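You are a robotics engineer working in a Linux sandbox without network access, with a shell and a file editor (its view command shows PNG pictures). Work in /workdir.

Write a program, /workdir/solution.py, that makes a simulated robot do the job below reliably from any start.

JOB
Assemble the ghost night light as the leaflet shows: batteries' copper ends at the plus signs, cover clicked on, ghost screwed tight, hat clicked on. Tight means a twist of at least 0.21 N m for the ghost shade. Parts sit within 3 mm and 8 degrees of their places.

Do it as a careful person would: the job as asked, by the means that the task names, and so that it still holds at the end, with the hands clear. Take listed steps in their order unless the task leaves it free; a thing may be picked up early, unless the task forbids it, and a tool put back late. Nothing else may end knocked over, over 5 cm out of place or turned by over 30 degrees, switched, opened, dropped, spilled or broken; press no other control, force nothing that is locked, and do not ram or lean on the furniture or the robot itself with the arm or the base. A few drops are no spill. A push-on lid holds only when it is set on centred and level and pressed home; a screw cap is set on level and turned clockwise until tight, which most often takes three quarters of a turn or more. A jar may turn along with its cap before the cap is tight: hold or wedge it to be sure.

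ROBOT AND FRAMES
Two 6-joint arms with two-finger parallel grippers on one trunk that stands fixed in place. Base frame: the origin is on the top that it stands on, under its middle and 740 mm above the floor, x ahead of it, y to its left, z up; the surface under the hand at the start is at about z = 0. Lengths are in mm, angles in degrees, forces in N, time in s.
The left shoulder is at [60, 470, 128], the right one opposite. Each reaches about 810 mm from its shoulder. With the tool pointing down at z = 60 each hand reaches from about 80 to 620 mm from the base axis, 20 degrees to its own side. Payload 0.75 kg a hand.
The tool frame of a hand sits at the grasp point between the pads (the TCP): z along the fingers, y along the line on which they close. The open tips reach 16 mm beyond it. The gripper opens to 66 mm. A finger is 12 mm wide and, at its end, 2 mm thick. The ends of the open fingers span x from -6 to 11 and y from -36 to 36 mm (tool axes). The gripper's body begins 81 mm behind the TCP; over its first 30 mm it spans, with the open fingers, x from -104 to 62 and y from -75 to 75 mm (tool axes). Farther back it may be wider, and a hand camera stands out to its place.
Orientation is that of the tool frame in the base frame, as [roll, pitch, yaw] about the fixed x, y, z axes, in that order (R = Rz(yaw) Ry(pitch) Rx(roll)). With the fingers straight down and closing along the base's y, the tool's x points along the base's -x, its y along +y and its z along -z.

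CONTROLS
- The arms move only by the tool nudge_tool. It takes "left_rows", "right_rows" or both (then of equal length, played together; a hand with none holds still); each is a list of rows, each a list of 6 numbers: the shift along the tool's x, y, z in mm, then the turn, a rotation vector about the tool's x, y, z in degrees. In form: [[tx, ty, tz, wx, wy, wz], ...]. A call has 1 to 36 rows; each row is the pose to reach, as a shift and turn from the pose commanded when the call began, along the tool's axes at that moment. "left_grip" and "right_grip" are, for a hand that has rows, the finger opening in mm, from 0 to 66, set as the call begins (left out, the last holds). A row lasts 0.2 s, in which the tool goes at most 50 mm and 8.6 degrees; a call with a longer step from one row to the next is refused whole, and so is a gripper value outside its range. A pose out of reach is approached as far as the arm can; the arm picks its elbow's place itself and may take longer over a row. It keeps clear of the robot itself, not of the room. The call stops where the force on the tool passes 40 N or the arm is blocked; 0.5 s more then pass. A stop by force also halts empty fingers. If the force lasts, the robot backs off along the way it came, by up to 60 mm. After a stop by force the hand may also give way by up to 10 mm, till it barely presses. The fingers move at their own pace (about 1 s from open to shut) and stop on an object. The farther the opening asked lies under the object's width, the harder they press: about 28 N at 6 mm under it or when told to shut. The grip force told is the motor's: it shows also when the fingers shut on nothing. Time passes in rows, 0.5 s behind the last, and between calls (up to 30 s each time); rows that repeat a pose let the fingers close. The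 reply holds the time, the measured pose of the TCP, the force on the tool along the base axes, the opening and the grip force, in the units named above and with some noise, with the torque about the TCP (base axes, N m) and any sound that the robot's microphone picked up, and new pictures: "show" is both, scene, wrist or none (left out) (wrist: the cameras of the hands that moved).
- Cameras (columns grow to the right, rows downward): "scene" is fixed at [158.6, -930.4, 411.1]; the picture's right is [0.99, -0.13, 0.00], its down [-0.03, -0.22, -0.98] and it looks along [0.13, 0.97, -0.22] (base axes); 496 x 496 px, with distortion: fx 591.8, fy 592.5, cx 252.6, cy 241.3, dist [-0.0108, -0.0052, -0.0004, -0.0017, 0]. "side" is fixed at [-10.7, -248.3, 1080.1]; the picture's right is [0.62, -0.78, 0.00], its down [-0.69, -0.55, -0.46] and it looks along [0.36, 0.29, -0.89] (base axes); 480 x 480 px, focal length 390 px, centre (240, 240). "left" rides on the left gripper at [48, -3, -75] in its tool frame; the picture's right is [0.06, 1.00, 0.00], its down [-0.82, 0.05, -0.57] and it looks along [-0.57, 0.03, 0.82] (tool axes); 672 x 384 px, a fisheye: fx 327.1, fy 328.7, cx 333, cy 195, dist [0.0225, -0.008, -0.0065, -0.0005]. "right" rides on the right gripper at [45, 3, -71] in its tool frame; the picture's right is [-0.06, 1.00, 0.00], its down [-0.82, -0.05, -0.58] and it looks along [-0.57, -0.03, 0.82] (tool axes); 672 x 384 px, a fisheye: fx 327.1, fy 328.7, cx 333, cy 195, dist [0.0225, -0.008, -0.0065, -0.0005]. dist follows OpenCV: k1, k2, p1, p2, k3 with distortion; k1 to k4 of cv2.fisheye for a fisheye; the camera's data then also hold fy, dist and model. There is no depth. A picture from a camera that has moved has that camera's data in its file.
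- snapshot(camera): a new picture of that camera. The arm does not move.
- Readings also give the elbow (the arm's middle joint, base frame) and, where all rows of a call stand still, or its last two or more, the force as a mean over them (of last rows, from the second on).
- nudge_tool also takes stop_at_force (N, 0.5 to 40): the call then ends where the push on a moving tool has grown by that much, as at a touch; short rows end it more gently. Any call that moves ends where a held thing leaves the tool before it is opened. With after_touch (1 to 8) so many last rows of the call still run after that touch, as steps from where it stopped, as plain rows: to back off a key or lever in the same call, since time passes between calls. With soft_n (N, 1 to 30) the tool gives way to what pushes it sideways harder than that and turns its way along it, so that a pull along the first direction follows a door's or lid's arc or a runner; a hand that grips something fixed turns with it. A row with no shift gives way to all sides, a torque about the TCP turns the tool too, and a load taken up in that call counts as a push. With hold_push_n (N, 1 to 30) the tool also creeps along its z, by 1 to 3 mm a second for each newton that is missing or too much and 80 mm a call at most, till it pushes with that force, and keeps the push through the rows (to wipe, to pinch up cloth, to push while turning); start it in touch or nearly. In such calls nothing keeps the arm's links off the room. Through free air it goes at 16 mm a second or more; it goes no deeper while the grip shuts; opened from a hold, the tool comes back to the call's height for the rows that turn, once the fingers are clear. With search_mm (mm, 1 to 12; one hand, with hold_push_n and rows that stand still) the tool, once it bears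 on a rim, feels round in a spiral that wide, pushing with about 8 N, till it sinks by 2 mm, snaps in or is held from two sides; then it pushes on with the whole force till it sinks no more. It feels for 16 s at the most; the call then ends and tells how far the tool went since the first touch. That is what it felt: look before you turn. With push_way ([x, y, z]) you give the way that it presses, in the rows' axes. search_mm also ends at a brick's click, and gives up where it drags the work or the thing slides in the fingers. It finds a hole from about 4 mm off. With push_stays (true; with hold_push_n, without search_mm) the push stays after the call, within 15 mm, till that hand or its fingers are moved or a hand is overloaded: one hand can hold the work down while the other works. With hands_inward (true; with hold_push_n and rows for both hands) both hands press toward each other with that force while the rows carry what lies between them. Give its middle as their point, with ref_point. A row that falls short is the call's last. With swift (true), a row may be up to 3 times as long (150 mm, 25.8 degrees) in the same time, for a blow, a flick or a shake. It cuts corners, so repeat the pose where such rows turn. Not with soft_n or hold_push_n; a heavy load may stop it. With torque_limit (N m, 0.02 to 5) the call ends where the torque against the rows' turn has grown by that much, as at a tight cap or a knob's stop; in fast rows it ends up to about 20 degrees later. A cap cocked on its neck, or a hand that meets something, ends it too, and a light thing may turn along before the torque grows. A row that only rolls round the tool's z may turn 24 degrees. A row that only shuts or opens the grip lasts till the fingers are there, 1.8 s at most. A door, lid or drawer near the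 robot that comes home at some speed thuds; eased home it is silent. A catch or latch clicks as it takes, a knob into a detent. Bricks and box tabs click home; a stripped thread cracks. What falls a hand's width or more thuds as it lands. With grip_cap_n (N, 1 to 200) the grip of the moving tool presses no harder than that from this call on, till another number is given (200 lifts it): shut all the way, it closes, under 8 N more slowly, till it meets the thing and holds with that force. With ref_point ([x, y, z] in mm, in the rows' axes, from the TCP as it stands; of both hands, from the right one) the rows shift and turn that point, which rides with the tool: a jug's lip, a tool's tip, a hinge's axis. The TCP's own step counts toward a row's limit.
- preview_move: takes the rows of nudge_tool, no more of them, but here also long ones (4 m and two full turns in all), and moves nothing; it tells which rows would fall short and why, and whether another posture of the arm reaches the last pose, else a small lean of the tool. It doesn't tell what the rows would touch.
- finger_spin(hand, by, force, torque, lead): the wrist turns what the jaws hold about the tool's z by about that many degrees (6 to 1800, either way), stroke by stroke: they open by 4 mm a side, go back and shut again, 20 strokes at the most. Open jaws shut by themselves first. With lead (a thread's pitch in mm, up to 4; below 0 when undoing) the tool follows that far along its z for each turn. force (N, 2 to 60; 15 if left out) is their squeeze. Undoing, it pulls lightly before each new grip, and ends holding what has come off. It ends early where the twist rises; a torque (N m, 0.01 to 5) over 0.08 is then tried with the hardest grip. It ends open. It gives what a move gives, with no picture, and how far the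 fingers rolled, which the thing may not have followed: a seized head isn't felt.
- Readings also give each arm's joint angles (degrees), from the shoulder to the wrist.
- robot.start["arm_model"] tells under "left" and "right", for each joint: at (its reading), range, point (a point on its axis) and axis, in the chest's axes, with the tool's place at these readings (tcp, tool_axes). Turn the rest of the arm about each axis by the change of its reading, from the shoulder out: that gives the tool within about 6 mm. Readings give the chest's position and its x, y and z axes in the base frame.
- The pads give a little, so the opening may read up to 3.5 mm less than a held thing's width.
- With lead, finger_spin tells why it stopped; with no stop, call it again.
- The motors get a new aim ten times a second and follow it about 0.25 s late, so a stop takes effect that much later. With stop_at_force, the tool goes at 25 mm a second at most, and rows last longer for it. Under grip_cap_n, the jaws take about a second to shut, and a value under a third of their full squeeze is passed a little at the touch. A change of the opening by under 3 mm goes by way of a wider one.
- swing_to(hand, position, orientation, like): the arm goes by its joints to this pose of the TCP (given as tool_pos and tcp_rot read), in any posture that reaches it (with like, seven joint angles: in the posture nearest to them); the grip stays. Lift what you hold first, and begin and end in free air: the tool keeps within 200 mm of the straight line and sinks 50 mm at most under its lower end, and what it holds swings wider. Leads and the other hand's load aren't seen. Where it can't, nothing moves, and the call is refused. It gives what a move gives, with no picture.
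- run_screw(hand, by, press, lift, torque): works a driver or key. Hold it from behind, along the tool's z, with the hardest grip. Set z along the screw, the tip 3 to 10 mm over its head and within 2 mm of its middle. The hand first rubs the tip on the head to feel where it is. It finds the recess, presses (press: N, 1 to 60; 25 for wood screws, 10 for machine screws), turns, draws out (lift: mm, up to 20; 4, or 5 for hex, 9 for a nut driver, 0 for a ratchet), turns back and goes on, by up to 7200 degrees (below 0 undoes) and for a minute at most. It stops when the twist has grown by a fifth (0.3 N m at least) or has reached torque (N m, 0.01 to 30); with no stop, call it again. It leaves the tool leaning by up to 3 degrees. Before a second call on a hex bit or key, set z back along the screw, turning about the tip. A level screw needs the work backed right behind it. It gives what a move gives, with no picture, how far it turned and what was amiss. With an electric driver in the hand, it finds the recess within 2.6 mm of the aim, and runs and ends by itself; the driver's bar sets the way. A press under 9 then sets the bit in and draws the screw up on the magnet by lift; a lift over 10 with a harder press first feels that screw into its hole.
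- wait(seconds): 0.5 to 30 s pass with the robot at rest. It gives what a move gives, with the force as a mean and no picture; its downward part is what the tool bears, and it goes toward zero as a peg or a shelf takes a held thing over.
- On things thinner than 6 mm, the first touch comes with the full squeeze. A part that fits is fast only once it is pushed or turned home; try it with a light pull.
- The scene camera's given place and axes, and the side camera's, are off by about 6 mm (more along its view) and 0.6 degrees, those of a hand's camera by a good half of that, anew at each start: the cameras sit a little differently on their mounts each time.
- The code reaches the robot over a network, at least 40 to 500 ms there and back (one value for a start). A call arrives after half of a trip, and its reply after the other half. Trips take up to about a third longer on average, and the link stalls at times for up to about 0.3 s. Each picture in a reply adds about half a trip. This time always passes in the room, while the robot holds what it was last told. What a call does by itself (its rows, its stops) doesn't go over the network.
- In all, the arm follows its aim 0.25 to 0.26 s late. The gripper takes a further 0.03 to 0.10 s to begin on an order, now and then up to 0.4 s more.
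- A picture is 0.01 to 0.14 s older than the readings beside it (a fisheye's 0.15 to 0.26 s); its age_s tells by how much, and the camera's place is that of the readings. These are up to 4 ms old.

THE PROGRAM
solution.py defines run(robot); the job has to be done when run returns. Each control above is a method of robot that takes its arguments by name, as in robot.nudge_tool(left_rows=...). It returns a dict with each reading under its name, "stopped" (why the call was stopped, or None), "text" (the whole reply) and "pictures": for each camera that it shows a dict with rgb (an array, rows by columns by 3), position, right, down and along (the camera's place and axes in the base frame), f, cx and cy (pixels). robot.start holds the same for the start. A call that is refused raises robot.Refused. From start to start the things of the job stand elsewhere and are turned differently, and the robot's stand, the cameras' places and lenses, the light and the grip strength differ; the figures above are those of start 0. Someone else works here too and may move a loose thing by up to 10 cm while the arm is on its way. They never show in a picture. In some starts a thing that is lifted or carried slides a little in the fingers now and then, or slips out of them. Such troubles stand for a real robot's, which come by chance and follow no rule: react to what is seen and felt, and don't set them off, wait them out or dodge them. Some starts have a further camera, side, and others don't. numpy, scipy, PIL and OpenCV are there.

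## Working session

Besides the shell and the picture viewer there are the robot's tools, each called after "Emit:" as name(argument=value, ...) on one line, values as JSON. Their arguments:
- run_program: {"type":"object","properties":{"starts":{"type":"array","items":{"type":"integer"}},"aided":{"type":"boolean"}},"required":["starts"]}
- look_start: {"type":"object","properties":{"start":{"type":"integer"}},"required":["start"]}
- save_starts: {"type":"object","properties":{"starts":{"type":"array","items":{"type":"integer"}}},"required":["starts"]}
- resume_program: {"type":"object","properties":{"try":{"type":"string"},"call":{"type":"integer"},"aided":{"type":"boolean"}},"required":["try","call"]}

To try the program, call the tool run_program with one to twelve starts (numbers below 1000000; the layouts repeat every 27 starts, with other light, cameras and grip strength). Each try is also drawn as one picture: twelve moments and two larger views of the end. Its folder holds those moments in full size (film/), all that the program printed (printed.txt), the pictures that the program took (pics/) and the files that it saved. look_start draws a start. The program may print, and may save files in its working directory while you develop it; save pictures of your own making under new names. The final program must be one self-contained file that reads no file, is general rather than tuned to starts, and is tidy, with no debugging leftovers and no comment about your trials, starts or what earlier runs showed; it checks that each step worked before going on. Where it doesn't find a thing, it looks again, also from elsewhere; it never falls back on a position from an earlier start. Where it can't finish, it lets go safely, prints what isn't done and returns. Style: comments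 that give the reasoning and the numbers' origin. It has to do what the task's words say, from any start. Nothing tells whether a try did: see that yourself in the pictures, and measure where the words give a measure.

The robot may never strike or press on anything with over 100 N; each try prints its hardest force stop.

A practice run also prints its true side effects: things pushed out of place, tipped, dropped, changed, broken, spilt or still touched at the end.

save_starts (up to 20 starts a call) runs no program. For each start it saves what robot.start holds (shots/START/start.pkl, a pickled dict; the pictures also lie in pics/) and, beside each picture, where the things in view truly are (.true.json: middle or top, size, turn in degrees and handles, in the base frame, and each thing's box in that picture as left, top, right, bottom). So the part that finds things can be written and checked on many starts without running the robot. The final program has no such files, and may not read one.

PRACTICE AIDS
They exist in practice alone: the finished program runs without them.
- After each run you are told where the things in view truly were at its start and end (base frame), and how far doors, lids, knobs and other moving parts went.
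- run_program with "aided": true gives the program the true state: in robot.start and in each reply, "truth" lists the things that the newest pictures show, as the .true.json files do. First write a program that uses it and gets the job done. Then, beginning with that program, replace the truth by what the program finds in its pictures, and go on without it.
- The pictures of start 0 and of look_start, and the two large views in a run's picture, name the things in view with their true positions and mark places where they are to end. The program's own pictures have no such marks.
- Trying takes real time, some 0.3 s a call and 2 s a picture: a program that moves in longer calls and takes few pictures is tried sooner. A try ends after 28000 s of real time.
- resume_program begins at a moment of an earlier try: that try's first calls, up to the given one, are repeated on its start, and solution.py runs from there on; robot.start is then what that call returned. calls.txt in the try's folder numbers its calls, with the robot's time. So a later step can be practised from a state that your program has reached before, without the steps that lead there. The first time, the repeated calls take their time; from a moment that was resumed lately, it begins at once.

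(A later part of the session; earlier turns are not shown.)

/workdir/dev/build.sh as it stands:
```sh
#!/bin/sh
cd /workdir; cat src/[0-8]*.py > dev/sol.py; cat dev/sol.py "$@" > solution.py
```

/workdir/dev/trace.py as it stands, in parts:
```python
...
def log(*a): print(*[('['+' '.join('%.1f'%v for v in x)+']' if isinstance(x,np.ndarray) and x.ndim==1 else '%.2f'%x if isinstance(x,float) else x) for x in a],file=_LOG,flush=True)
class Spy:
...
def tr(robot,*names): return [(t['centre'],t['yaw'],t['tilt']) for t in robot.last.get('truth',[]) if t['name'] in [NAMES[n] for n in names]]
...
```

```bash
cd /workdir && grep -v '^  #' runs/015_start7/log.txt | cut -c1-220
```

```text
base 0 True [-0.0 0.8 0.0 0.0 0.0 -0.3] 1.00 1.00
base 1 False [-0.0 0.8 0.0 0.0 0.0 -0.3] 0.41 0.42
base 2 False [-0.0 0.8 0.0 0.0 0.0 -0.3] 0.14 0.68
base 3 False [-0.0 0.8 0.0 0.0 0.0 -0.3] 0.20 0.89
base 4 True [-0.2 -0.0 0.0 0.0 0.0 -0.1] 0.97 1.00
base 5 True [0.3 0.1 0.0 0.0 0.0 -0.1] 0.99 0.67
base 6 True [0.2 0.5 0.0 0.0 0.0 -0.2] 0.99 1.00
base 7 True [-0.2 0.2 0.0 0.0 0.0 -0.1] 0.98 1.00
base 8 True [-0.1 0.0 0.0 0.0 0.0 0.1] 1.00 1.00
base 9 True [-0.4 -0.3 0.0 0.0 0.0 0.0] 1.00 1.00
SURVEY [367.9 230.9 0.0 0.0 0.0 -0.0] [np.float64(-1.0), np.float64(-1.0)] [('battery', [514.0, 322.0, 7.0]), ('battery', [282.0, 256.0, 6.0]), ('cover', [425.0, 366.0, -1.0]), ('ghost', [479.0, 111.0, 0.0]), ('hat', [18
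spot 10 BATTERY [-3.2 0.6 -1.3 -0.6 0.1 -1.7] z 6.05 m 0.96 s 0.92 
spot 11 BATTERY [-0.2 0.2 1.6 0.9 -0.1 0.2] z 7.63 m 0.92 s 1.00 
spot 12 BATTERY [0.2 0.8 1.1 0.4 -0.0 0.0] z 8.72 m 0.82 s 1.00 
spot 13 BATTERY [0.2 0.2 0.2 0.2 -0.0 0.2] z 8.89 m 0.71 s 1.00 
FETCHED battery [1.7 0.0 -7.9 -0.1 -0.3 -180.0] [([497.0, 330.0, 29.0], 85.0, 3), ([275.0, 258.0, 7.0], 135.0, 0)]
spot 14 BATTERY [0.1 1.0 1.0 -0.5 -0.0 -0.4] z 77.70 m 0.61 s 0.61 
base 14 True [-0.0 0.0 0.0 0.0 0.0 -0.1] 0.99 0.52
held [2.8 -0.1 -6.9 0.9 0.1 179.6]
spot 15 BATTERY [-0.2 0.2 -0.2 0.5 0.0 1.5] z 46.09 m 0.80 s 0.65 
base 15 True [0.0 0.2 0.0 0.0 0.0 -0.0] 0.98 0.45
held [3.0 0.1 -7.1 -0.2 -0.0 -178.9]
LOWER battery True [-0.6 -0.9 2.4 0.1 -0.3 -0.3] [([347.0, 233.0, 17.0], -91.0, 2), ([275.0, 258.0, 7.0], 135.0, 0), ([362.0, 233.0, 15.0], -90.0, 0)]
spot 16 BATTERY [-0.8 2.4 -1.7 5.5 -0.0 -1.6] z 14.79 m 0.90 s 0.86 
CHECKED battery [([345.0, 234.0, 17.0], -91.0, 12), ([275.0, 258.0, 7.0], 135.0, 0)]
spot 17 BATTERY [0.2 -0.7 -0.4 0.3 0.3 0.3] z 5.24 m 0.92 s 1.00 
spot 18 BATTERY [0.3 -0.6 -1.2 -1.3 -1.3 -0.5] z 4.01 m 0.81 s 1.00 
spot 19 BATTERY [0.7 -0.5 -0.6 -1.0 -1.0 -0.6] z 3.37 m 0.79 s 1.00 
spot 20 BATTERY [-2.0 1.4 4.0 2.3 2.3 1.2] z 7.38 m 0.83 s 1.00 
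FETCHED battery [-1.7 0.0 -9.7 -0.7 -0.1 -180.0] [([345.0, 234.0, 17.0], -91.0, 12), ([269.0, 264.0, 40.0], 134.0, 2)]
spot 21 BATTERY [0.0 0.4 0.1 0.8 -0.0 -0.1] z 76.76 m 0.71 s 0.62 
base 21 True [-0.4 0.8 0.0 0.0 0.0 -0.1] 0.99 0.50
held [-1.4 -0.0 -9.6 -0.5 0.0 179.9]
spot 22 BATTERY [0.1 -0.3 0.7 -1.0 -0.0 -0.1] z 46.50 m 0.83 s 0.60 
base 22 True [-0.4 0.3 0.0 0.0 0.0 0.2] 0.89 0.47
held [-1.7 -0.1 -8.9 1.0 0.1 179.8]
LOWER battery True [0.4 -1.3 1.0 -0.4 -0.6 -0.3] [([347.0, 233.0, 17.0], -91.0, 12), ([377.0, 233.0, 17.0], -90.0, 1), ([362.0, 233.0, 15.0], -90.0, 0)]
spot 23 BATTERY [0.1 1.4 -2.3 3.8 0.0 -0.5] z 14.22 m 0.83 s 0.89 
CHECKED battery [([346.0, 233.0, 17.0], -91.0, 12), ([376.0, 233.0, 17.0], -90.0, 17)]
spot 24 COVER [-2.4 1.8 0.7 -0.3 0.2 -0.2] z -0.03 m 1.00 s 0.86 
spot 25 COVER [0.0 -0.3 0.0 0.0 0.1 0.0] z 0.01 m 0.98 s 0.76 
spot 26 COVER [0.0 0.3 -0.1 0.1 0.2 -0.2] z -0.09 m 0.96 s 0.74 
spot 27 COVER [-0.1 0.1 0.2 -0.1 0.0 0.0] z 0.15 m 0.94 s 0.72 
FETCHED cover [1.0 0.0 -25.7 0.3 -0.2 -115.5] [([409.0, 371.0, 39.0], 159.0, 2)]
spot 28 COVER [0.2 0.2 0.0 0.6 -0.3 0.1] z 76.37 m 0.95 s 0.70 
base 28 False [-0.4 0.3 0.0 0.0 0.0 0.2] 1.00 0.04
held [0.9 0.3 -25.7 0.2 0.6 -115.4]
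spot 29 COVER [-0.0 -0.0 0.1 0.2 -0.1 0.0] z 45.51 m 0.93 s 0.70 
base 29 False [-0.4 0.3 0.0 0.0 0.0 0.2] 1.00 0.10
held [0.9 0.2 -25.7 0.2 0.8 -115.4]
LOWER cover True [0.4 -1.3 -0.3 -0.2 -0.2 0.2] [([361.0, 233.0, 36.0], -90.0, 0), ([361.0, 233.0, 15.0], -90.0, 0)]
spot 30 COVER [0.3 -0.4 -1.0 -0.3 -0.3 -0.1] z 25.02 m 0.99 s 0.90 
CHECKED cover [([361.0, 233.0, 36.0], -90.0, 0)]
base 31 True [-0.1 0.0 0.0 0.0 0.0 0.1] 0.99 0.90
spot 32 GHOST [-0.3 1.5 -0.5 -0.2 -0.1 -0.2] z -0.06 m 0.90 s 1.00 
spot 33 GHOST [-0.3 -0.3 0.1 -0.2 0.1 0.2] z 0.07 m 0.88 s 1.00 
spot 34 GHOST [-0.3 0.5 0.0 0.4 -0.1 0.0] z 0.09 m 0.80 s 1.00 
spot 35 GHOST [0.1 -0.1 0.4 -0.0 0.2 -0.1] z 0.47 m 0.78 s 0.94 
FETCHED ghost [1.5 0.0 -59.7 1.0 -0.0 -176.7] [([470.0, 117.0, 79.0], -157.0, 1)]
spot 36 GHOST [0.5 0.5 -0.3 0.7 0.0 0.1] z 90.93 m 0.79 s 0.77 
base 36 False [-0.1 0.0 0.0 0.0 0.0 0.1] 1.00 0.36
held [1.6 0.7 -60.0 0.4 0.8 -176.6]
spot 37 GHOST [0.1 0.1 -0.5 0.3 0.2 -0.0] z 72.06 m 0.71 s 0.77 
base 37 False [-0.1 0.0 0.0 0.0 0.0 0.1] 1.00 0.38
held [1.6 0.8 -60.6 -0.1 1.0 -176.6]
LOWER ghost False [0.8 -1.5 15.1 -0.8 -0.6 0.4] [([361.0, 233.0, 105.0], -10.0, 1), ([361.0, 233.0, 15.0], -90.0, 0)]
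TROUBLE in set_ghost the ghost didn't go over the neck
spot 38 GHOST [-0.1 0.0 0.7 -0.2 -0.2 -0.0] z 97.65 m 0.77 s 0.76 
base 38 False [-0.1 0.0 0.0 0.0 0.0 0.1] 1.00 0.35
held [1.5 0.8 -59.9 0.3 0.8 -176.7]
spot 39 GHOST [0.0 -0.1 -0.7 0.2 0.2 -0.2] z 74.23 m 0.75 s 0.76 
base 39 False [-0.1 0.0 0.0 0.0 0.0 0.1] 1.00 0.36
held [1.6 0.8 -60.6 -0.2 0.9 -176.9]
LOWER ghost False [0.8 -0.3 -0.2 0.1 -0.0 -0.1] [([362.0, 233.0, 90.0], -10.0, 0), ([362.0, 233.0, 15.0], -90.0, 0)]
spot 40 GHOST [1.2 0.4 0.6 0.1 0.2 -0.4] z 42.60 m 0.86 s 1.00 
spot 41 GHOST [-0.0 -0.4 0.7 -0.1 0.1 0.1] z 43.35 m 0.73 s 1.00 
spot 42 GHOST [0.0 0.1 -0.6 0.3 -0.0 -0.2] z 42.79 m 0.77 s 0.93 
vs base [1.1 0.1 0.8 0.3 0.3 -0.5]
STROKE 0 [-0.9 0.1 -2.9 -0.0 0.4 0.2] [([362.0, 233.0, 91.0], -10.0, 1), ([362.0, 233.0, 15.0], -90.0, 0)]
turn [-0.8 -0.9 -4.7] [([362.0, 234.0, 89.0], -170.0, 0), ([361.0, 233.0, 15.0], -90.0, 0)]
turn [-1.6 -0.3 -6.7] [([362.0, 233.0, 87.0], 30.0, 0), ([362.0, 233.0, 15.0], -90.0, 0)]
STROKE 1 [-0.9 -0.8 -7.1 -0.2 0.4 0.1] [([362.0, 233.0, 87.0], 30.0, 0), ([362.0, 233.0, 15.0], -90.0, 0)]
turn [-1.0 -0.3 -8.5] [([362.0, 233.0, 86.0], -129.0, 1), ([362.0, 233.0, 16.0], -90.0, 1)]
turn [-0.9 -1.0 -9.9] [([362.0, 233.0, 84.0], 71.0, 1), ([361.0, 233.0, 16.0], -91.0, 1)]
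STROKE 2 [-0.9 -0.8 -10.1 -0.2 0.4 -0.1] [([362.0, 234.0, 83.0], 72.0, 0), ([362.0, 234.0, 15.0], -90.0, 0)]
stopped [([361.0, 233.0, 82.0], -11.0, 0), ([361.0, 233.0, 15.0], -91.0, 0)] time: 363.9
left_tool_pos: [362.4, 235.9, 92.4]
left_tcp_rot: [178.6, -0.5, -142.0]
left_ft_force: [0.6, -0.6, 0.9]
left_moment: [0.15, -0.06, -0.19]
left_grip_width: 51.6
left_gripper_force: 31.0
left_joint angles: [37.7, 10.4, 0.0, 103.2, 0.2, 67.9, 75.6]
left_elbow: [148.9, 401.2, 411.9]
right_tool_pos: [317.9, -422.3, 240.5]
right_tcp_rot: [178.9, -0.2, -180.0]
right_ft_force: [0.5, -0.6, -0.6]
right_moment: [0.0, -0.01, 0.01]
right_grip_width: 66.0
right_gripper_force: 0.0
right_joint angles: [9.7, -18.2, 0.0, 106.6, 1.1, 91.7, 9.7]
right_elbow: [22.9, -476.1, 432.0]
left joints allow a turn about the tool's z of: [250.0, -100.0]
chest position: [0.1, -0.1, 128.1]
chest axes: [[1.0, 0.0, 0.0], [0.0, 1.0, 0.0], [0.0, 0.0, 1.0]]
heard: pop
stopped in row 18 (left hand): the torque grew by the amount asked; the commanded pose is now the measured one
tight 0 [0.08, -0.03, 0.01] 0.70 [([361.0, 233.0, 82.0], -11.0, 0), ([361.0, 233.0, 15.0], -91.0, 0)] 
tight 1 [0.05, -0.16, 0.19] 1.20 [([361.0, 233.0, 82.0], -12.0, 0), ([361.0, 233.0, 15.0], -91.0, 0)] 
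tight 2 [0.02, -0.16, 0.33] 2.10 [([361.0, 233.0, 82.0], -12.0, 0), ([361.0, 233.0, 15.0], -91.0, 0)] 
tight 3 [0.03, -0.14, 0.5] 2.80 [([361.0, 233.0, 82.0], -12.0, 0), ([361.0, 233.0, 15.0], -91.0, 0)] 
tight 4 [-0.01, -0.16, 0.57] 2.99 [([361.0, 233.0, 82.0], -12.0, 0), ([361.0, 233.0, 15.0], -91.0, 0)] 
tight 5 [0.13, 0.37, 0.71] 3.19 [([361.0, 233.0, 82.0], -12.0, 0), ([361.0, 233.0, 15.0], -91.0, 0)] 
spot 45 GHOST [0.1 -0.6 0.8 0.1 0.1 -10.8] z 34.75 m 0.72 s 1.00 
CHECKED ghost [([361.0, 233.0, 82.0], -12.0, 0)]
spot 46 HAT [-0.6 3.8 3.3 -0.7 -0.1 -0.0] z 0.06 m 1.00 s 1.00 
spot 47 HAT [-0.2 -0.1 0.3 0.1 0.0 0.0] z 0.35 m 1.00 s 1.00 
spot 48 HAT [-0.4 0.0 0.3 0.6 0.2 0.0] z 0.66 m 0.97 s 0.86 
spot 49 HAT [-0.0 0.1 0.1 -0.2 0.3 0.0] z 0.79 m 0.98 s 0.81 
FETCHED hat [1.3 0.0 -18.5 -0.1 -0.1 72.6] [([181.0, 77.0, 49.0], -67.0, 2)]
spot 50 HAT [0.5 -0.2 -0.7 0.1 0.1 0.6] z 165.19 m 0.98 s 0.70 
base 50 False [-0.1 0.0 0.0 0.0 0.0 0.1] 0.89 0.40
held [1.8 0.2 -19.1 0.0 0.0 73.3]
spot 51 HAT [0.0 -0.0 0.0 -0.0 0.0 0.0] z 151.93 m 0.94 s 0.70 
base 51 False [-0.1 0.0 0.0 0.0 0.0 0.1] 0.92 0.38
held [1.8 0.2 -19.1 -0.0 0.0 73.3]
LOWER hat True [0.3 -1.2 0.4 -1.3 -1.5 -0.1] [([361.0, 234.0, 146.0], -38.0, 1), ([361.0, 233.0, 15.0], -91.0, 0)]
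spot 52 HAT [0.6 -0.3 0.3 0.0 -0.1 -0.0] z 123.31 m 0.91 s 1.00 
CHECKED hat [([361.0, 233.0, 147.0], -37.0, 0)]
```

```bash
cd /workdir && grep -n -B3 -A6 'STROKE 2' runs/015_start7/log.txt | cut -c1-200; grep -B8 'TROUBLE' runs/015_start7/log.txt | cut -c1-200;  grep -B14 'LOWER hat' runs/015_start7/log.txt | cut -c1-200
cat > dev/y3.py <<'E'
def run(robot):
    R=Spy(robot);T=lambda:tr(R,'ghost','cover','base','battery')
    R.snapshot(camera='scene')
    R.nudge_tool(left_rows=[[0,0,j*5/90+j*.1,0,0,j*5] for j in range(1,15)]);log(T())
    for k in range(28):
        r=R.nudge_tool(left_rows=[[0,0,0,0,0,1]]*3);log(r['left_moment'],T()[2:])
        if 'heard' in r:break
    R.nudge_tool(left_rows=[[0,0,0,0,0,-3]]*3)
    for k in range(4): R.nudge_tool(left_rows=[[0,0,-7,0,0,0]]*2);log(T())
E
dev/build.sh dev/trace.py dev/y3.py
```

```text
264-  #225 t355 nudge [-0.0 -0.6 0.0 0.2 -0.0 0.1]  @ [364.6 236.2 93.3] F [1, -2, 3] Mz -0.04 g 66.00  
265-  #226 t356 nudge [-0.4 -0.4 -0.0 0.1 -0.1 0.1]  @ [364.7 236.8 93.3] F [-2, 2, 0] Mz 0.08 g 66.00  
266-  #227 t358 nudge [0.0 -0.0 0.0 -0.0 -0.0 -0.0] {'left_grip': 0.0} @ [363.8 235.9 93.3] F [-6, 3, -1] Mz 0.03 g 51.60  
267:STROKE 2 [-0.9 -0.8 -10.1 -0.2 0.4 -0.1] [([362.0, 234.0, 83.0], 72.0, 0), ([362.0, 234.0, 15.0], -90.0, 0)]
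268-  #228 t364 nudge [0.0 -0.0 1.3 -0.0 0.0 160.0] {'torque_limit': 0.3} @ [362.4 235.9 92.4] F [1, -1, 1] Mz -0.19 g 51.60 stopped in row 18 (left hand): the torque grew by the amount asked; the com
269-stopped [([361.0, 233.0, 82.0], -11.0, 0), ([361.0, 233.0, 15.0], -91.0, 0)] time: 363.9
270-left_tool_pos: [362.4, 235.9, 92.4]
271-left_tcp_rot: [178.6, -0.5, -142.0]
272-left_ft_force: [0.6, -0.6, 0.9]
273-left_moment: [0.15, -0.06, -0.19]
  #159 t244 nudge [0.3 -0.2 -0.0 0.1 0.1 -0.1]  @ [361.0 238.6 119.5] F [4, -3, 0] Mz -0.05 g 52.00  
  #160 t245 nudge [-0.5 -0.3 -0.0 0.1 -0.1 -0.1]  @ [360.6 238.9 119.5] F [2, -2, -1] Mz -0.05 g 52.00  
  #161 t246 nudge [-1.0 -0.3 0.0 0.1 -0.3 -0.1]  @ [360.5 238.0 119.6] F [3, -2, 1] Mz -0.05 g 52.00  
  #162 t247 nudge [-0.0 0.0 2.0 0.0 0.0 0.0]  @ [361.0 237.7 119.5] F [4, -4, 3] Mz -0.08 g 52.00  
  #163 t248 nudge [-0.0 0.0 2.0 0.0 0.0 0.0]  @ [361.4 237.3 118.6] F [6, -5, 3] Mz -0.02 g 52.00  
  #164 t250 nudge [-0.0 0.0 2.0 0.0 0.0 0.0]  @ [361.5 237.3 117.4] F [5, -4, 4] Mz -0.02 g 52.00  
  #165 t250 nudge [-0.0 0.0 2.0 0.0 0.0 0.0]  @ [361.7 237.1 116.8] F [4, -2, 4] Mz -0.04 g 52.00  
LOWER ghost False [0.8 -1.5 15.1 -0.8 -0.6 0.4] [([361.0, 233.0, 105.0], -10.0, 1), ([361.0, 233.0, 15.0], -90.0, 0)]
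TROUBLE in set_ghost the ghost didn't go over the neck
  #268 t416 nudge [0.7 -0.3 0.0 0.1 0.2 0.0]  @ [361.8 238.4 156.7] F [2, -1, -2] Mz -0.07 g 26.40  
  #269 t417 nudge [-0.0 0.0 2.0 -0.0 -0.0 -0.0]  @ [361.6 238.2 156.7] F [6, -4, 3] Mz -0.01 g 26.40  
  #270 t418 nudge [-0.0 0.0 2.0 -0.0 -0.0 -0.0]  @ [361.4 238.1 155.5] F [8, -5, 4] Mz -0.03 g 26.40  
  #271 t419 nudge [-0.0 0.0 2.0 -0.0 -0.0 -0.0]  @ [361.7 237.7 154.7] F [7, -4, 5] Mz -0.03 g 26.40  
  #272 t420 nudge [-0.0 0.0 2.0 -0.0 -0.0 -0.0]  @ [361.4 237.8 152.9] F [5, -3, 5] Mz -0.01 g 26.40  
  #273 t422 nudge [-0.0 0.0 2.0 -0.0 -0.0 -0.0]  @ [361.2 238.1 151.1] F [6, -5, 5] Mz -0.01 g 26.40  
  #274 t423 nudge [-0.0 0.0 2.0 -0.0 -0.0 -0.0]  @ [361.4 237.5 150.1] F [5, -3, 4] Mz -0.04 g 26.40  
  #275 t424 nudge [-0.0 0.0 2.0 -0.0 -0.0 -0.0]  @ [361.0 238.2 148.5] F [3, -2, 5] Mz -0.01 g 26.40  
  #276 t425 nudge [-0.0 0.0 2.0 -0.0 -0.0 -0.0]  @ [361.5 237.8 148.0] F [4, -2, 5] Mz -0.04 g 26.40  
  #277 t426 nudge [-0.0 0.0 2.0 -0.0 -0.0 -0.0]  @ [361.1 237.8 145.8] F [6, -4, 5] Mz -0.09 g 26.40  
  #278 t427 nudge [-0.0 0.0 2.0 -0.0 -0.0 -0.0]  @ [361.2 237.9 144.7] F [4, -3, 6] Mz -0.02 g 26.40  
  #279 t428 nudge [-0.0 0.0 2.0 -0.0 -0.0 -0.0]  @ [361.2 237.5 143.5] F [3, -2, 6] Mz 0.00 g 26.40  
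  #280 t429 nudge [-0.0 0.0 2.0 -0.0 -0.0 -0.0]  @ [361.5 237.4 142.1] F [3, -2, 7] Mz -0.02 g 26.40  
  #281 t430 nudge [-0.0 0.0 2.0 -0.0 -0.0 -0.0]  @ [361.4 237.4 141.4] F [3, -2, 11] Mz 0.03 g 26.40  {'heard': 'snap'}
LOWER hat True [0.3 -1.2 0.4 -1.3 -1.5 -0.1] [([361.0, 234.0, 146.0], -38.0, 1), ([361.0, 233.0, 15.0], -91.0, 0)]
```

Emit:
resume_program(try="015_start7", call=227, aided=true)

```text
start 7: the program ran to its end; ended at 381 s after 17 calls; force stops 0; side effects: nl ghost is still touched; picture: runs/016_start7/film.png
truly, at the start (base frame, mm): green battery middle [504.0, 324.0, 7.0], turned 85.0 degrees; green battery middle [275.0, 258.0, 7.0], turned 135.0 degrees; bulb cover middle [416.0, 368.0, 11.0], turned 159.0 degrees; ghost shade middle [471.0, 114.0, 48.0], turned -157.0 degrees; witch hat middle [183.0, 69.0, 23.0], turned -67.0 degrees; square potion bottle middle [341.0, -42.0, 35.0], turned -115.0 degrees; six-sided potion bottle middle [261.0, -87.0, 35.0], turned -75.0 degrees; round potion bottle middle [416.0, -82.0, 35.0], turned -70.0 degrees; oval potion bottle middle [261.0, -162.0, 35.0], turned -110.0 degrees; night light base middle [361.0, 233.0, 15.0], turned -90.0 degrees; leaflet middle [650.0, 308.0, 133.0], turned -85.0 degrees; pumpkin stopper middle [261.0, -265.0, 26.0], turned -90.0 degrees; potion stand middle [366.0, -247.0, 10.0], turned -90.0 degrees; eyeball stopper middle [261.0, -310.0, 25.0], turned -90.0 degrees
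truly, at the end (base frame, mm): green battery middle [347.0, 234.0, 17.0], turned -91.0 degrees; green battery middle [377.0, 234.0, 17.0], turned -90.0 degrees; bulb cover middle [361.0, 236.0, 50.0], turned -90.0 degrees; ghost shade middle [362.0, 235.0, 96.0], turned -5.0 degrees; witch hat middle [183.0, 69.0, 23.0], turned -67.0 degrees; night light base middle [362.0, 234.0, 15.0], turned -90.0 degrees; eyeball stopper middle [261.0, -310.0, 25.0], turned -90.0 degrees; pumpkin stopper middle [261.0, -265.0, 26.0], turned -90.0 degrees; square potion bottle middle [341.0, -42.0, 35.0], turned -115.0 degrees; leaflet middle [650.0, 308.0, 133.0], turned -85.0 degrees; potion stand middle [366.0, -247.0, 10.0], turned -90.0 degrees; round potion bottle middle [416.0, -82.0, 35.0], turned -70.0 degrees; oval potion bottle middle [261.0, -162.0, 35.0], turned -110.0 degrees; six-sided potion bottle middle [261.0, -87.0, 35.0], turned -75.0 degrees; leaflet middle [645.0, -247.0, 133.0], turned -90.0 degrees
```

```bash
cd /workdir && cat runs/016_start7/log.txt | paste - - | sed 's/nudge \[[^]]*\]//; s/\.0,/,/g; s/\.0\]/]/g' | cut -c1-290
```

```text
  #2 t362   @ [362.7 235.9 92.5] F [2, -3, 10] Mz 0.36 g 51.60  	[([347, 233, 17], -91, 12), ([377, 233, 16], -90, 17), ([362, 233, 36], -90, 0), ([362, 233, 82], 3, 0), ([362, 233, 15], -90, 0)]
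  #3 t363   @ [362.6 235.9 92.6] F [-4, 0, 4] Mz 0.40 g 51.60  	[-0.09, 0.2, 0.4] [([362, 233, 36], -90, 0), ([362, 233, 82], 2, 0), ([362, 233, 15], -90, 0)]
  #4 t364   @ [362.6 235.9 92.6] F [-2, 0, 7] Mz 0.40 g 51.60  	[0.04, 0.43, 0.4] [([362, 233, 36], -90, 0), ([362, 233, 82], 1, 0), ([362, 233, 15], -90, 0)]
  #5 t366   @ [362.5 235.9 92.5] F [4, -6, 14] Mz 0.34 g 51.60  	[0.56, 0.7, 0.34] [([362, 233, 36], -90, 0), ([362, 233, 82], 0, 0), ([362, 233, 15], -90, 0)]
  #6 t367   @ [362.5 236.0 92.5] F [-3, 0, 6] Mz 0.41 g 51.60  	[-0.13, 0.2, 0.41] [([362, 233, 36], -90, 0), ([362, 233, 82], 0, 0), ([362, 233, 15], -90, 0)]
  #7 t368   @ [362.4 236.0 92.5] F [-3, 0, 5] Mz 0.46 g 51.60  	[-0.09, 0.19, 0.46] [([362, 233, 36], -90, 0), ([362, 233, 82], -1, 0), ([362, 233, 15], -90, 0)]
  #8 t370   @ [362.4 236.0 92.5] F [-3, 0, 4] Mz 0.50 g 51.60  	[0, 0.26, 0.5] [([361, 233, 36], -90, 0), ([361, 233, 82], -2, 0), ([361, 233, 15], -90, 0)]
  #9 t371   @ [362.3 236.0 92.5] F [-4, 0, 5] Mz 0.48 g 51.60  	[0.03, 0.23, 0.48] [([361, 233, 36], -90, 0), ([361, 233, 82], -3, 0), ([361, 233, 15], -90, 0)]
  #10 t372   @ [362.3 235.9 92.5] F [-4, 0, 5] Mz 0.52 g 51.60  	[-0.08, 0.12, 0.52] [([361, 233, 36], -90, 0), ([361, 233, 82], -4, 0), ([361, 233, 15], -90, 0)]
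  #11 t374   @ [362.2 235.9 92.5] F [-3, -1, 6] Mz 0.51 g 51.60  	[0.03, 0.23, 0.51] [([361, 233, 36], -90, 0), ([361, 233, 82], -5, 0), ([361, 233, 15], -90, 0)]
  #12 t375   @ [362.2 235.9 92.5] F [-3, 0, 5] Mz 0.45 g 51.60  {'heard': 'pop'}	[0.07, 0.25, 0.45] [([361, 233, 36], -91, 0), ([361, 233, 82], -6, 0), ([361, 233, 15], -91, 0)]
  #13 t376   @ [362.6 235.7 92.5] F [-5, 2, 5] Mz -0.01 g 51.60  	  #14 t377 nudge [0.0 0.0 -7.0 0.0 0.0 0]  @ [362.5 236.3 93.9] F [-7, 4, -7] Mz 0.04 g 51.60  
[([347, 234, 17], -91, 12), ([377, 233, 17], -90, 17), ([361, 234, 38], -90, 0), ([362, 234, 84], -5, 0), ([361, 233, 15], -90, 0)]	  #15 t378   @ [362.3 237.6 97.7] F [-6, 5, -7] Mz 0.07 g 51.60  
[([347, 234, 17], -91, 12), ([377, 234, 17], -90, 17), ([361, 236, 41], -90, 1), ([361, 235, 87], -5, 1), ([362, 234, 15], -90, 0)]	  #16 t380   @ [362.4 238.0 101.3] F [-4, 2, -8] Mz 0.06 g 51.60  
[([347, 234, 17], -91, 12), ([377, 234, 17], -90, 17), ([361, 236, 45], -90, 1), ([362, 236, 91], -5, 1), ([362, 234, 15], -90, 0)]	  #17 t381   @ [363.2 237.7 106.1] F [0, 0, -9] Mz 0.03 g 51.60  
[([347, 234, 17], -91, 12), ([377, 234, 17], -90, 17), ([361, 236, 50], -90, 2), ([362, 235, 96], -5, 2), ([362, 234, 15], -90, 0)]	
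```

```bash
cd /workdir && cat > dev/y3.py <<'E'
def run(robot):
    R=Spy(robot);T=lambda:tr(R,'ghost','cover','base')
    def go(*s,n=3): return R.nudge_tool(left_rows=[list(s)]*n)
    R.snapshot(camera='scene')
    R.nudge_tool(left_rows=[[0,0,j*5/90,0,0,j*5] for j in range(1,9)]);log('>',T())
    for off in ((0,0,0),(0,0,9),(0,0,-9),(3,0,0),(0,3,0)):
        go(*off,0,0,0);M=[];k=0
        for k in range(1,30):
            r=go(0,0,0,0,0,2);M.append((int(T()[1][1]),r['left_moment'][2]))
            if 'heard' in r or M[-1][1]>.75:break
        log('>',off,M,r.get('heard'),r['left_ft_force'],r['left_moment'],T())
        go(0,0,0,0,0,-2.5);go(*(-np.array(off)).tolist(),0,0,0)
        if 'heard' in r:
            for j in range(8):
                r=go(0,0,2,0,0,0)
                if 'heard' in r:break
            log('> direct',j,r.get('heard'),r['left_ft_force'],T());go(0,0,-2*(j+1),0,0,0)
            if 'heard' not in r:
                go(0,0,-14,0,0,0);log('> lifted',T())
                for j in range(14):
                    r=go(0,0,2,0,0,0)
                    if 'heard' in r:break
                log('> again',j,r.get('heard'),r['left_ft_force'],T());go(0,0,14-2*(j+1),0,0,0)
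        r=R.nudge_tool(left_rows=[[0,0,0,0,0,-2*j] for j in range(1,k+1)]);log('> loosened',r.get('heard'),T())
E
dev/build.sh dev/trace.py dev/y3.py
```

```text
(no output)
```

Emit:
resume_program(try="015_start7", call=227, aided=true)

```text
start 7: the program ran to its end; ended at 620 s after 183 calls; force stops 0; side effects: nl ghost is still touched; picture: runs/017_start7/film.png
truly, at the start (base frame, mm): green battery middle [504.0, 324.0, 7.0], turned 85.0 degrees; green battery middle [275.0, 258.0, 7.0], turned 135.0 degrees; bulb cover middle [416.0, 368.0, 11.0], turned 159.0 degrees; ghost shade middle [471.0, 114.0, 48.0], turned -157.0 degrees; witch hat middle [183.0, 69.0, 23.0], turned -67.0 degrees; square potion bottle middle [341.0, -42.0, 35.0], turned -115.0 degrees; six-sided potion bottle middle [261.0, -87.0, 35.0], turned -75.0 degrees; round potion bottle middle [416.0, -82.0, 35.0], turned -70.0 degrees; oval potion bottle middle [261.0, -162.0, 35.0], turned -110.0 degrees; night light base middle [361.0, 233.0, 15.0], turned -90.0 degrees; leaflet middle [650.0, 308.0, 133.0], turned -85.0 degrees; pumpkin stopper middle [261.0, -265.0, 26.0], turned -90.0 degrees; potion stand middle [366.0, -247.0, 10.0], turned -90.0 degrees; eyeball stopper middle [261.0, -310.0, 25.0], turned -90.0 degrees
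truly, at the end (base frame, mm): green battery middle [345.0, 233.0, 17.0], turned -91.0 degrees; bulb cover middle [367.0, 233.0, 41.0], turned -45.0 degrees; ghost shade middle [366.0, 233.0, 88.0], turned 49.0 degrees; witch hat middle [183.0, 69.0, 23.0], turned -67.0 degrees; night light base middle [360.0, 233.0, 15.0], turned -90.0 degrees; eyeball stopper middle [261.0, -310.0, 25.0], turned -90.0 degrees; pumpkin stopper middle [261.0, -265.0, 26.0], turned -90.0 degrees; square potion bottle middle [341.0, -42.0, 35.0], turned -115.0 degrees; leaflet middle [650.0, 308.0, 133.0], turned -85.0 degrees; potion stand middle [366.0, -247.0, 10.0], turned -90.0 degrees; round potion bottle middle [416.0, -82.0, 35.0], turned -70.0 degrees; oval potion bottle middle [261.0, -162.0, 35.0], turned -110.0 degrees; six-sided potion bottle middle [261.0, -87.0, 35.0], turned -75.0 degrees; leaflet middle [645.0, -247.0, 133.0], turned -90.0 degrees
```

```bash
cd /workdir && grep '^>' runs/017_start7/log.txt | sed 's/\.0,/,/g; s/\.0\]/]/g; s/), (/ /g; s/, /,/g' | cut -c1-420
```

```text
> [([362,234,37],-90,0 [362,234,83],32,0 [362,234,15],-90,0)]
> (0,0,0) [(30,0.13 28,0.02 27,0.08 24,0.14 22,0.05 21,0.12 18,0.06 17,0.16 15,0.16 13,0.16 11,0.26 9,0.26 7,0.23 5,0.31 3,0.39 1,0.34 0,0.35 -2,0.47 -4,0.37 -6,0.47 -8,0.38)] pop [-0.2,-5.2,7.2] [0.48,0.46,0.38] [([361,233,36],-92,0 [361,233,82],-8,0 [361,233,15],-91,0)]
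> direct 7 None [-3.6,-1.5,28.4] [([362,232,36],-90,0 [362,232,82],-7,0 [362,232,15],-90,0)]
> lifted [([360,235,44],-90,2 [361,234,90],-7,2 [362,234,15],-90,0)]
> again 13 None [-1.4,0.3,24] [([368,232,39],-90,3 [366,232,85],-7,3 [361,233,15],-90,0)]
> loosened None [([366,239,41],-78,4 [365,236,88],35,4 [361,233,15],-89,0)]
> (0,0,9) [(34,-0.03 32,0.1 31,0.07 28,0.08 26,0.07 24,-0.04 23,0.11 20,0.05 18,0.14 17,0.14 15,0.11 13,0.12 11,0.12 9,0.18 7,0.18 5,0.19 3,0.27 2,0.26 0,0.3 -2,0.35 -4,0.38 -6,0.37 -8,0.41 -10,0.41 -12,0.52 -13,0.52 -13,0.72 -13,0.8)] None [-4.4,3.3,8.5] [-0.39,-0.12,0.8] [([370,232,39],-93,3 [367,232,85],-13,3 [361,233,15],-91,0)]
> loosened None [([367,243,41],-69,5 [366,239,87],41,5 [361,233,15],-89,0)]
> (0,0,-9) [(40,-0.05 38,0.05 36,0.02 34,0.0 32,-0.01 30,0.01 28,0.01 26,0.03 24,0.0 22,0.02 20,0.07 18,0.02 16,0.02 14,0.02 12,0.02 10,0.03 8,0.02 6,0.01 4,-0.01 2,0.03 0,0.02 -2,0.03 -4,0.02 -6,0.01 -8,0.0 -10,0.05 -12,-0.01 -14,0.06 -16,0.02)] None [-0.8,1.2,-0.3] [0.04,-0.02,0.02] [([367,237,45],-127,5 [363,235,91],-16,5 [361,233,15],-89,0)]
> loosened None [([368,236,41],-113,2 [367,234,88],44,2 [360,232,15],-90,0)]
> (3,0,0) [(43,0.1 41,0.02 39,0.12 36,0.01 35,0.03 33,0.15 31,0.14 28,0.0 27,0.04 25,0.13 23,0.11 21,0.12 19,0.05 17,0.14 15,0.02 13,0.1 11,0.05 9,0.1 7,0.08 5,0.05 3,0.09 0,0.04 -1,0.13 -3,0.12 -5,0.02 -7,0.05 -9,0.11 -11,0.11 -13,0.15)] None [4.2,-0.4,4.6] [0.04,0.23,0.15] [([369,231,42],-124,2 [367,231,88],-13,2 [360,233,15],-90,0)]
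> loosened None [([368,234,40],-85,1 [368,234,87],46,1 [361,232,15],-90,0)]
> (0,3,0) [(46,0.14 43,0.03 41,0.06 39,0.08 37,0.09 35,0.05 33,0.02 31,-0.01 29,0.01 27,0.06 25,-0.03 23,0.02 21,0.02 19,0.0 17,0.04 15,0.09 13,0.07 12,0.12 9,0.15 7,0.1 6,0.17 4,0.13 2,0.18 0,0.18 -2,0.19 -4,0.23 -6,0.13 -8,0.24 -10,0.25)] None [1.7,-6.8,7.3] [0.2,0.2,0.25] [([362,227,41],-104,2 [362,228,87],-10,2 [361,233,15],-91,0)]
> loosened None [([367,233,41],-45,1 [366,233,88],49,1 [360,233,15],-90,0)]
```

```bash
cd /workdir && cat > dev/y3.py <<'E'
def run(robot):
    R=Spy(robot);T=lambda:tr(R,'ghost','cover','base')
    def go(*s,n=3): return R.nudge_tool(left_rows=[list(s)]*n)
    R.snapshot(camera='scene')
    R.nudge_tool(left_rows=[[0,0,j*5/90,0,0,j*5] for j in range(1,10)]);log('>',T())
    for lim in (.03,.07,.12,.17,.21,.25):
        r=R.nudge_tool(left_rows=[[0,0,0,0,0,j] for j in range(1,34)],torque_limit=lim);y=T()[1][1]
        log('> lim',lim,(r['stopped'] or '')[:18],r['left_moment'],r['left_joint angles'][-1],T(),r.get('heard'))
        R.nudge_tool(left_rows=[[0,0,0,0,0,(y-27)*j/8] for j in range(1,9)])
    go(0,0,10,0,0,0);M=[]
    for k in range(1,30):
        r=go(0,0,0,0,0,2);M.append((int(T()[1][1]),r['left_moment'][2]))
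        if 'heard' in r or M[-1][1]>.75:break
    log('>',M,r.get('heard'),r['left_ft_force'],r['left_moment'],T())
E
dev/build.sh dev/trace.py dev/y3.py
```

```text
(no output)
```

Emit:
resume_program(try="015_start7", call=227, aided=true)

```text
start 7: the program ran to its end; ended at 463 s after 36 calls; force stops 0; side effects: nl ghost is still touched; picture: runs/018_start7/film.png
truly, at the start (base frame, mm): green battery middle [504.0, 324.0, 7.0], turned 85.0 degrees; green battery middle [275.0, 258.0, 7.0], turned 135.0 degrees; bulb cover middle [416.0, 368.0, 11.0], turned 159.0 degrees; ghost shade middle [471.0, 114.0, 48.0], turned -157.0 degrees; witch hat middle [183.0, 69.0, 23.0], turned -67.0 degrees; square potion bottle middle [341.0, -42.0, 35.0], turned -115.0 degrees; six-sided potion bottle middle [261.0, -87.0, 35.0], turned -75.0 degrees; round potion bottle middle [416.0, -82.0, 35.0], turned -70.0 degrees; oval potion bottle middle [261.0, -162.0, 35.0], turned -110.0 degrees; night light base middle [361.0, 233.0, 15.0], turned -90.0 degrees; leaflet middle [650.0, 308.0, 133.0], turned -85.0 degrees; pumpkin stopper middle [261.0, -265.0, 26.0], turned -90.0 degrees; potion stand middle [366.0, -247.0, 10.0], turned -90.0 degrees; eyeball stopper middle [261.0, -310.0, 25.0], turned -90.0 degrees
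truly, at the end (base frame, mm): bulb cover middle [362.0, 232.0, 36.0], turned -91.0 degrees; ghost shade middle [362.0, 232.0, 82.0], turned -11.0 degrees; witch hat middle [183.0, 69.0, 23.0], turned -67.0 degrees; night light base middle [361.0, 232.0, 15.0], turned -90.0 degrees; eyeball stopper middle [261.0, -310.0, 25.0], turned -90.0 degrees; pumpkin stopper middle [261.0, -265.0, 26.0], turned -90.0 degrees; square potion bottle middle [341.0, -42.0, 35.0], turned -115.0 degrees; leaflet middle [650.0, 308.0, 133.0], turned -85.0 degrees; potion stand middle [366.0, -247.0, 10.0], turned -90.0 degrees; round potion bottle middle [416.0, -82.0, 35.0], turned -70.0 degrees; oval potion bottle middle [261.0, -162.0, 35.0], turned -110.0 degrees; six-sided potion bottle middle [261.0, -87.0, 35.0], turned -75.0 degrees; leaflet middle [645.0, -247.0, 133.0], turned -90.0 degrees
```

```bash
cd /workdir && grep '^>' runs/018_start7/log.txt | sed 's/\.0,/,/g; s/\.0\]/]/g; s/), (/ /g; s/, /,/g' | cut -c1-420
```

```text
> [([362,233,36],-90,0 [362,234,83],27,0 [362,233,15],-90,0)]
> lim 0.03 stopped in row 19  [0.03,-0.17,-0.03] 98.10 [([362,233,36],-90,0 [362,233,82],10,0 [362,233,15],-90,0)] None
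> lim 0.07 stopped in row 18  [0.04,-0.24,-0.02] 98.80 [([361,233,36],-90,0 [361,233,82],11,0 [361,233,15],-91,0)] None
> lim 0.12 stopped in row 22  [0.09,-0.11,0.01] 95.20 [([361,233,36],-91,0 [361,233,82],8,0 [361,233,15],-91,0)] None
> lim 0.17 stopped in row 26  [0.05,-0.04,-0.02] 90.20 [([361,233,36],-91,0 [361,233,82],3,0 [361,233,15],-91,0)] None
> lim 0.21 stopped in row 29  [0.16,0.03,-0.02] 87.40 [([361,233,36],-91,0 [361,233,82],1,0 [361,233,15],-91,0)] None
> lim 0.25 stopped in row 31  [0.11,0.04,0.03] 85.00 [([361,233,36],-91,0 [361,233,82],-1,0 [361,233,15],-91,0)] None
> [(25,0.07 23,0.07 21,0.07 19,0.13 17,0.06 16,0.2 13,0.18 12,0.2 10,0.18 8,0.31 6,0.24 5,0.38 3,0.38 1,0.45 -1,0.38 -3,0.39 -5,0.4 -7,0.53 -8,0.5 -10,0.52 -11,0.59)] pop [-1.1,-0.2,16.3] [0.22,0.6,0.59] [([362,232,36],-91,0 [362,232,82],-11,0 [361,232,15],-90,0)]
```

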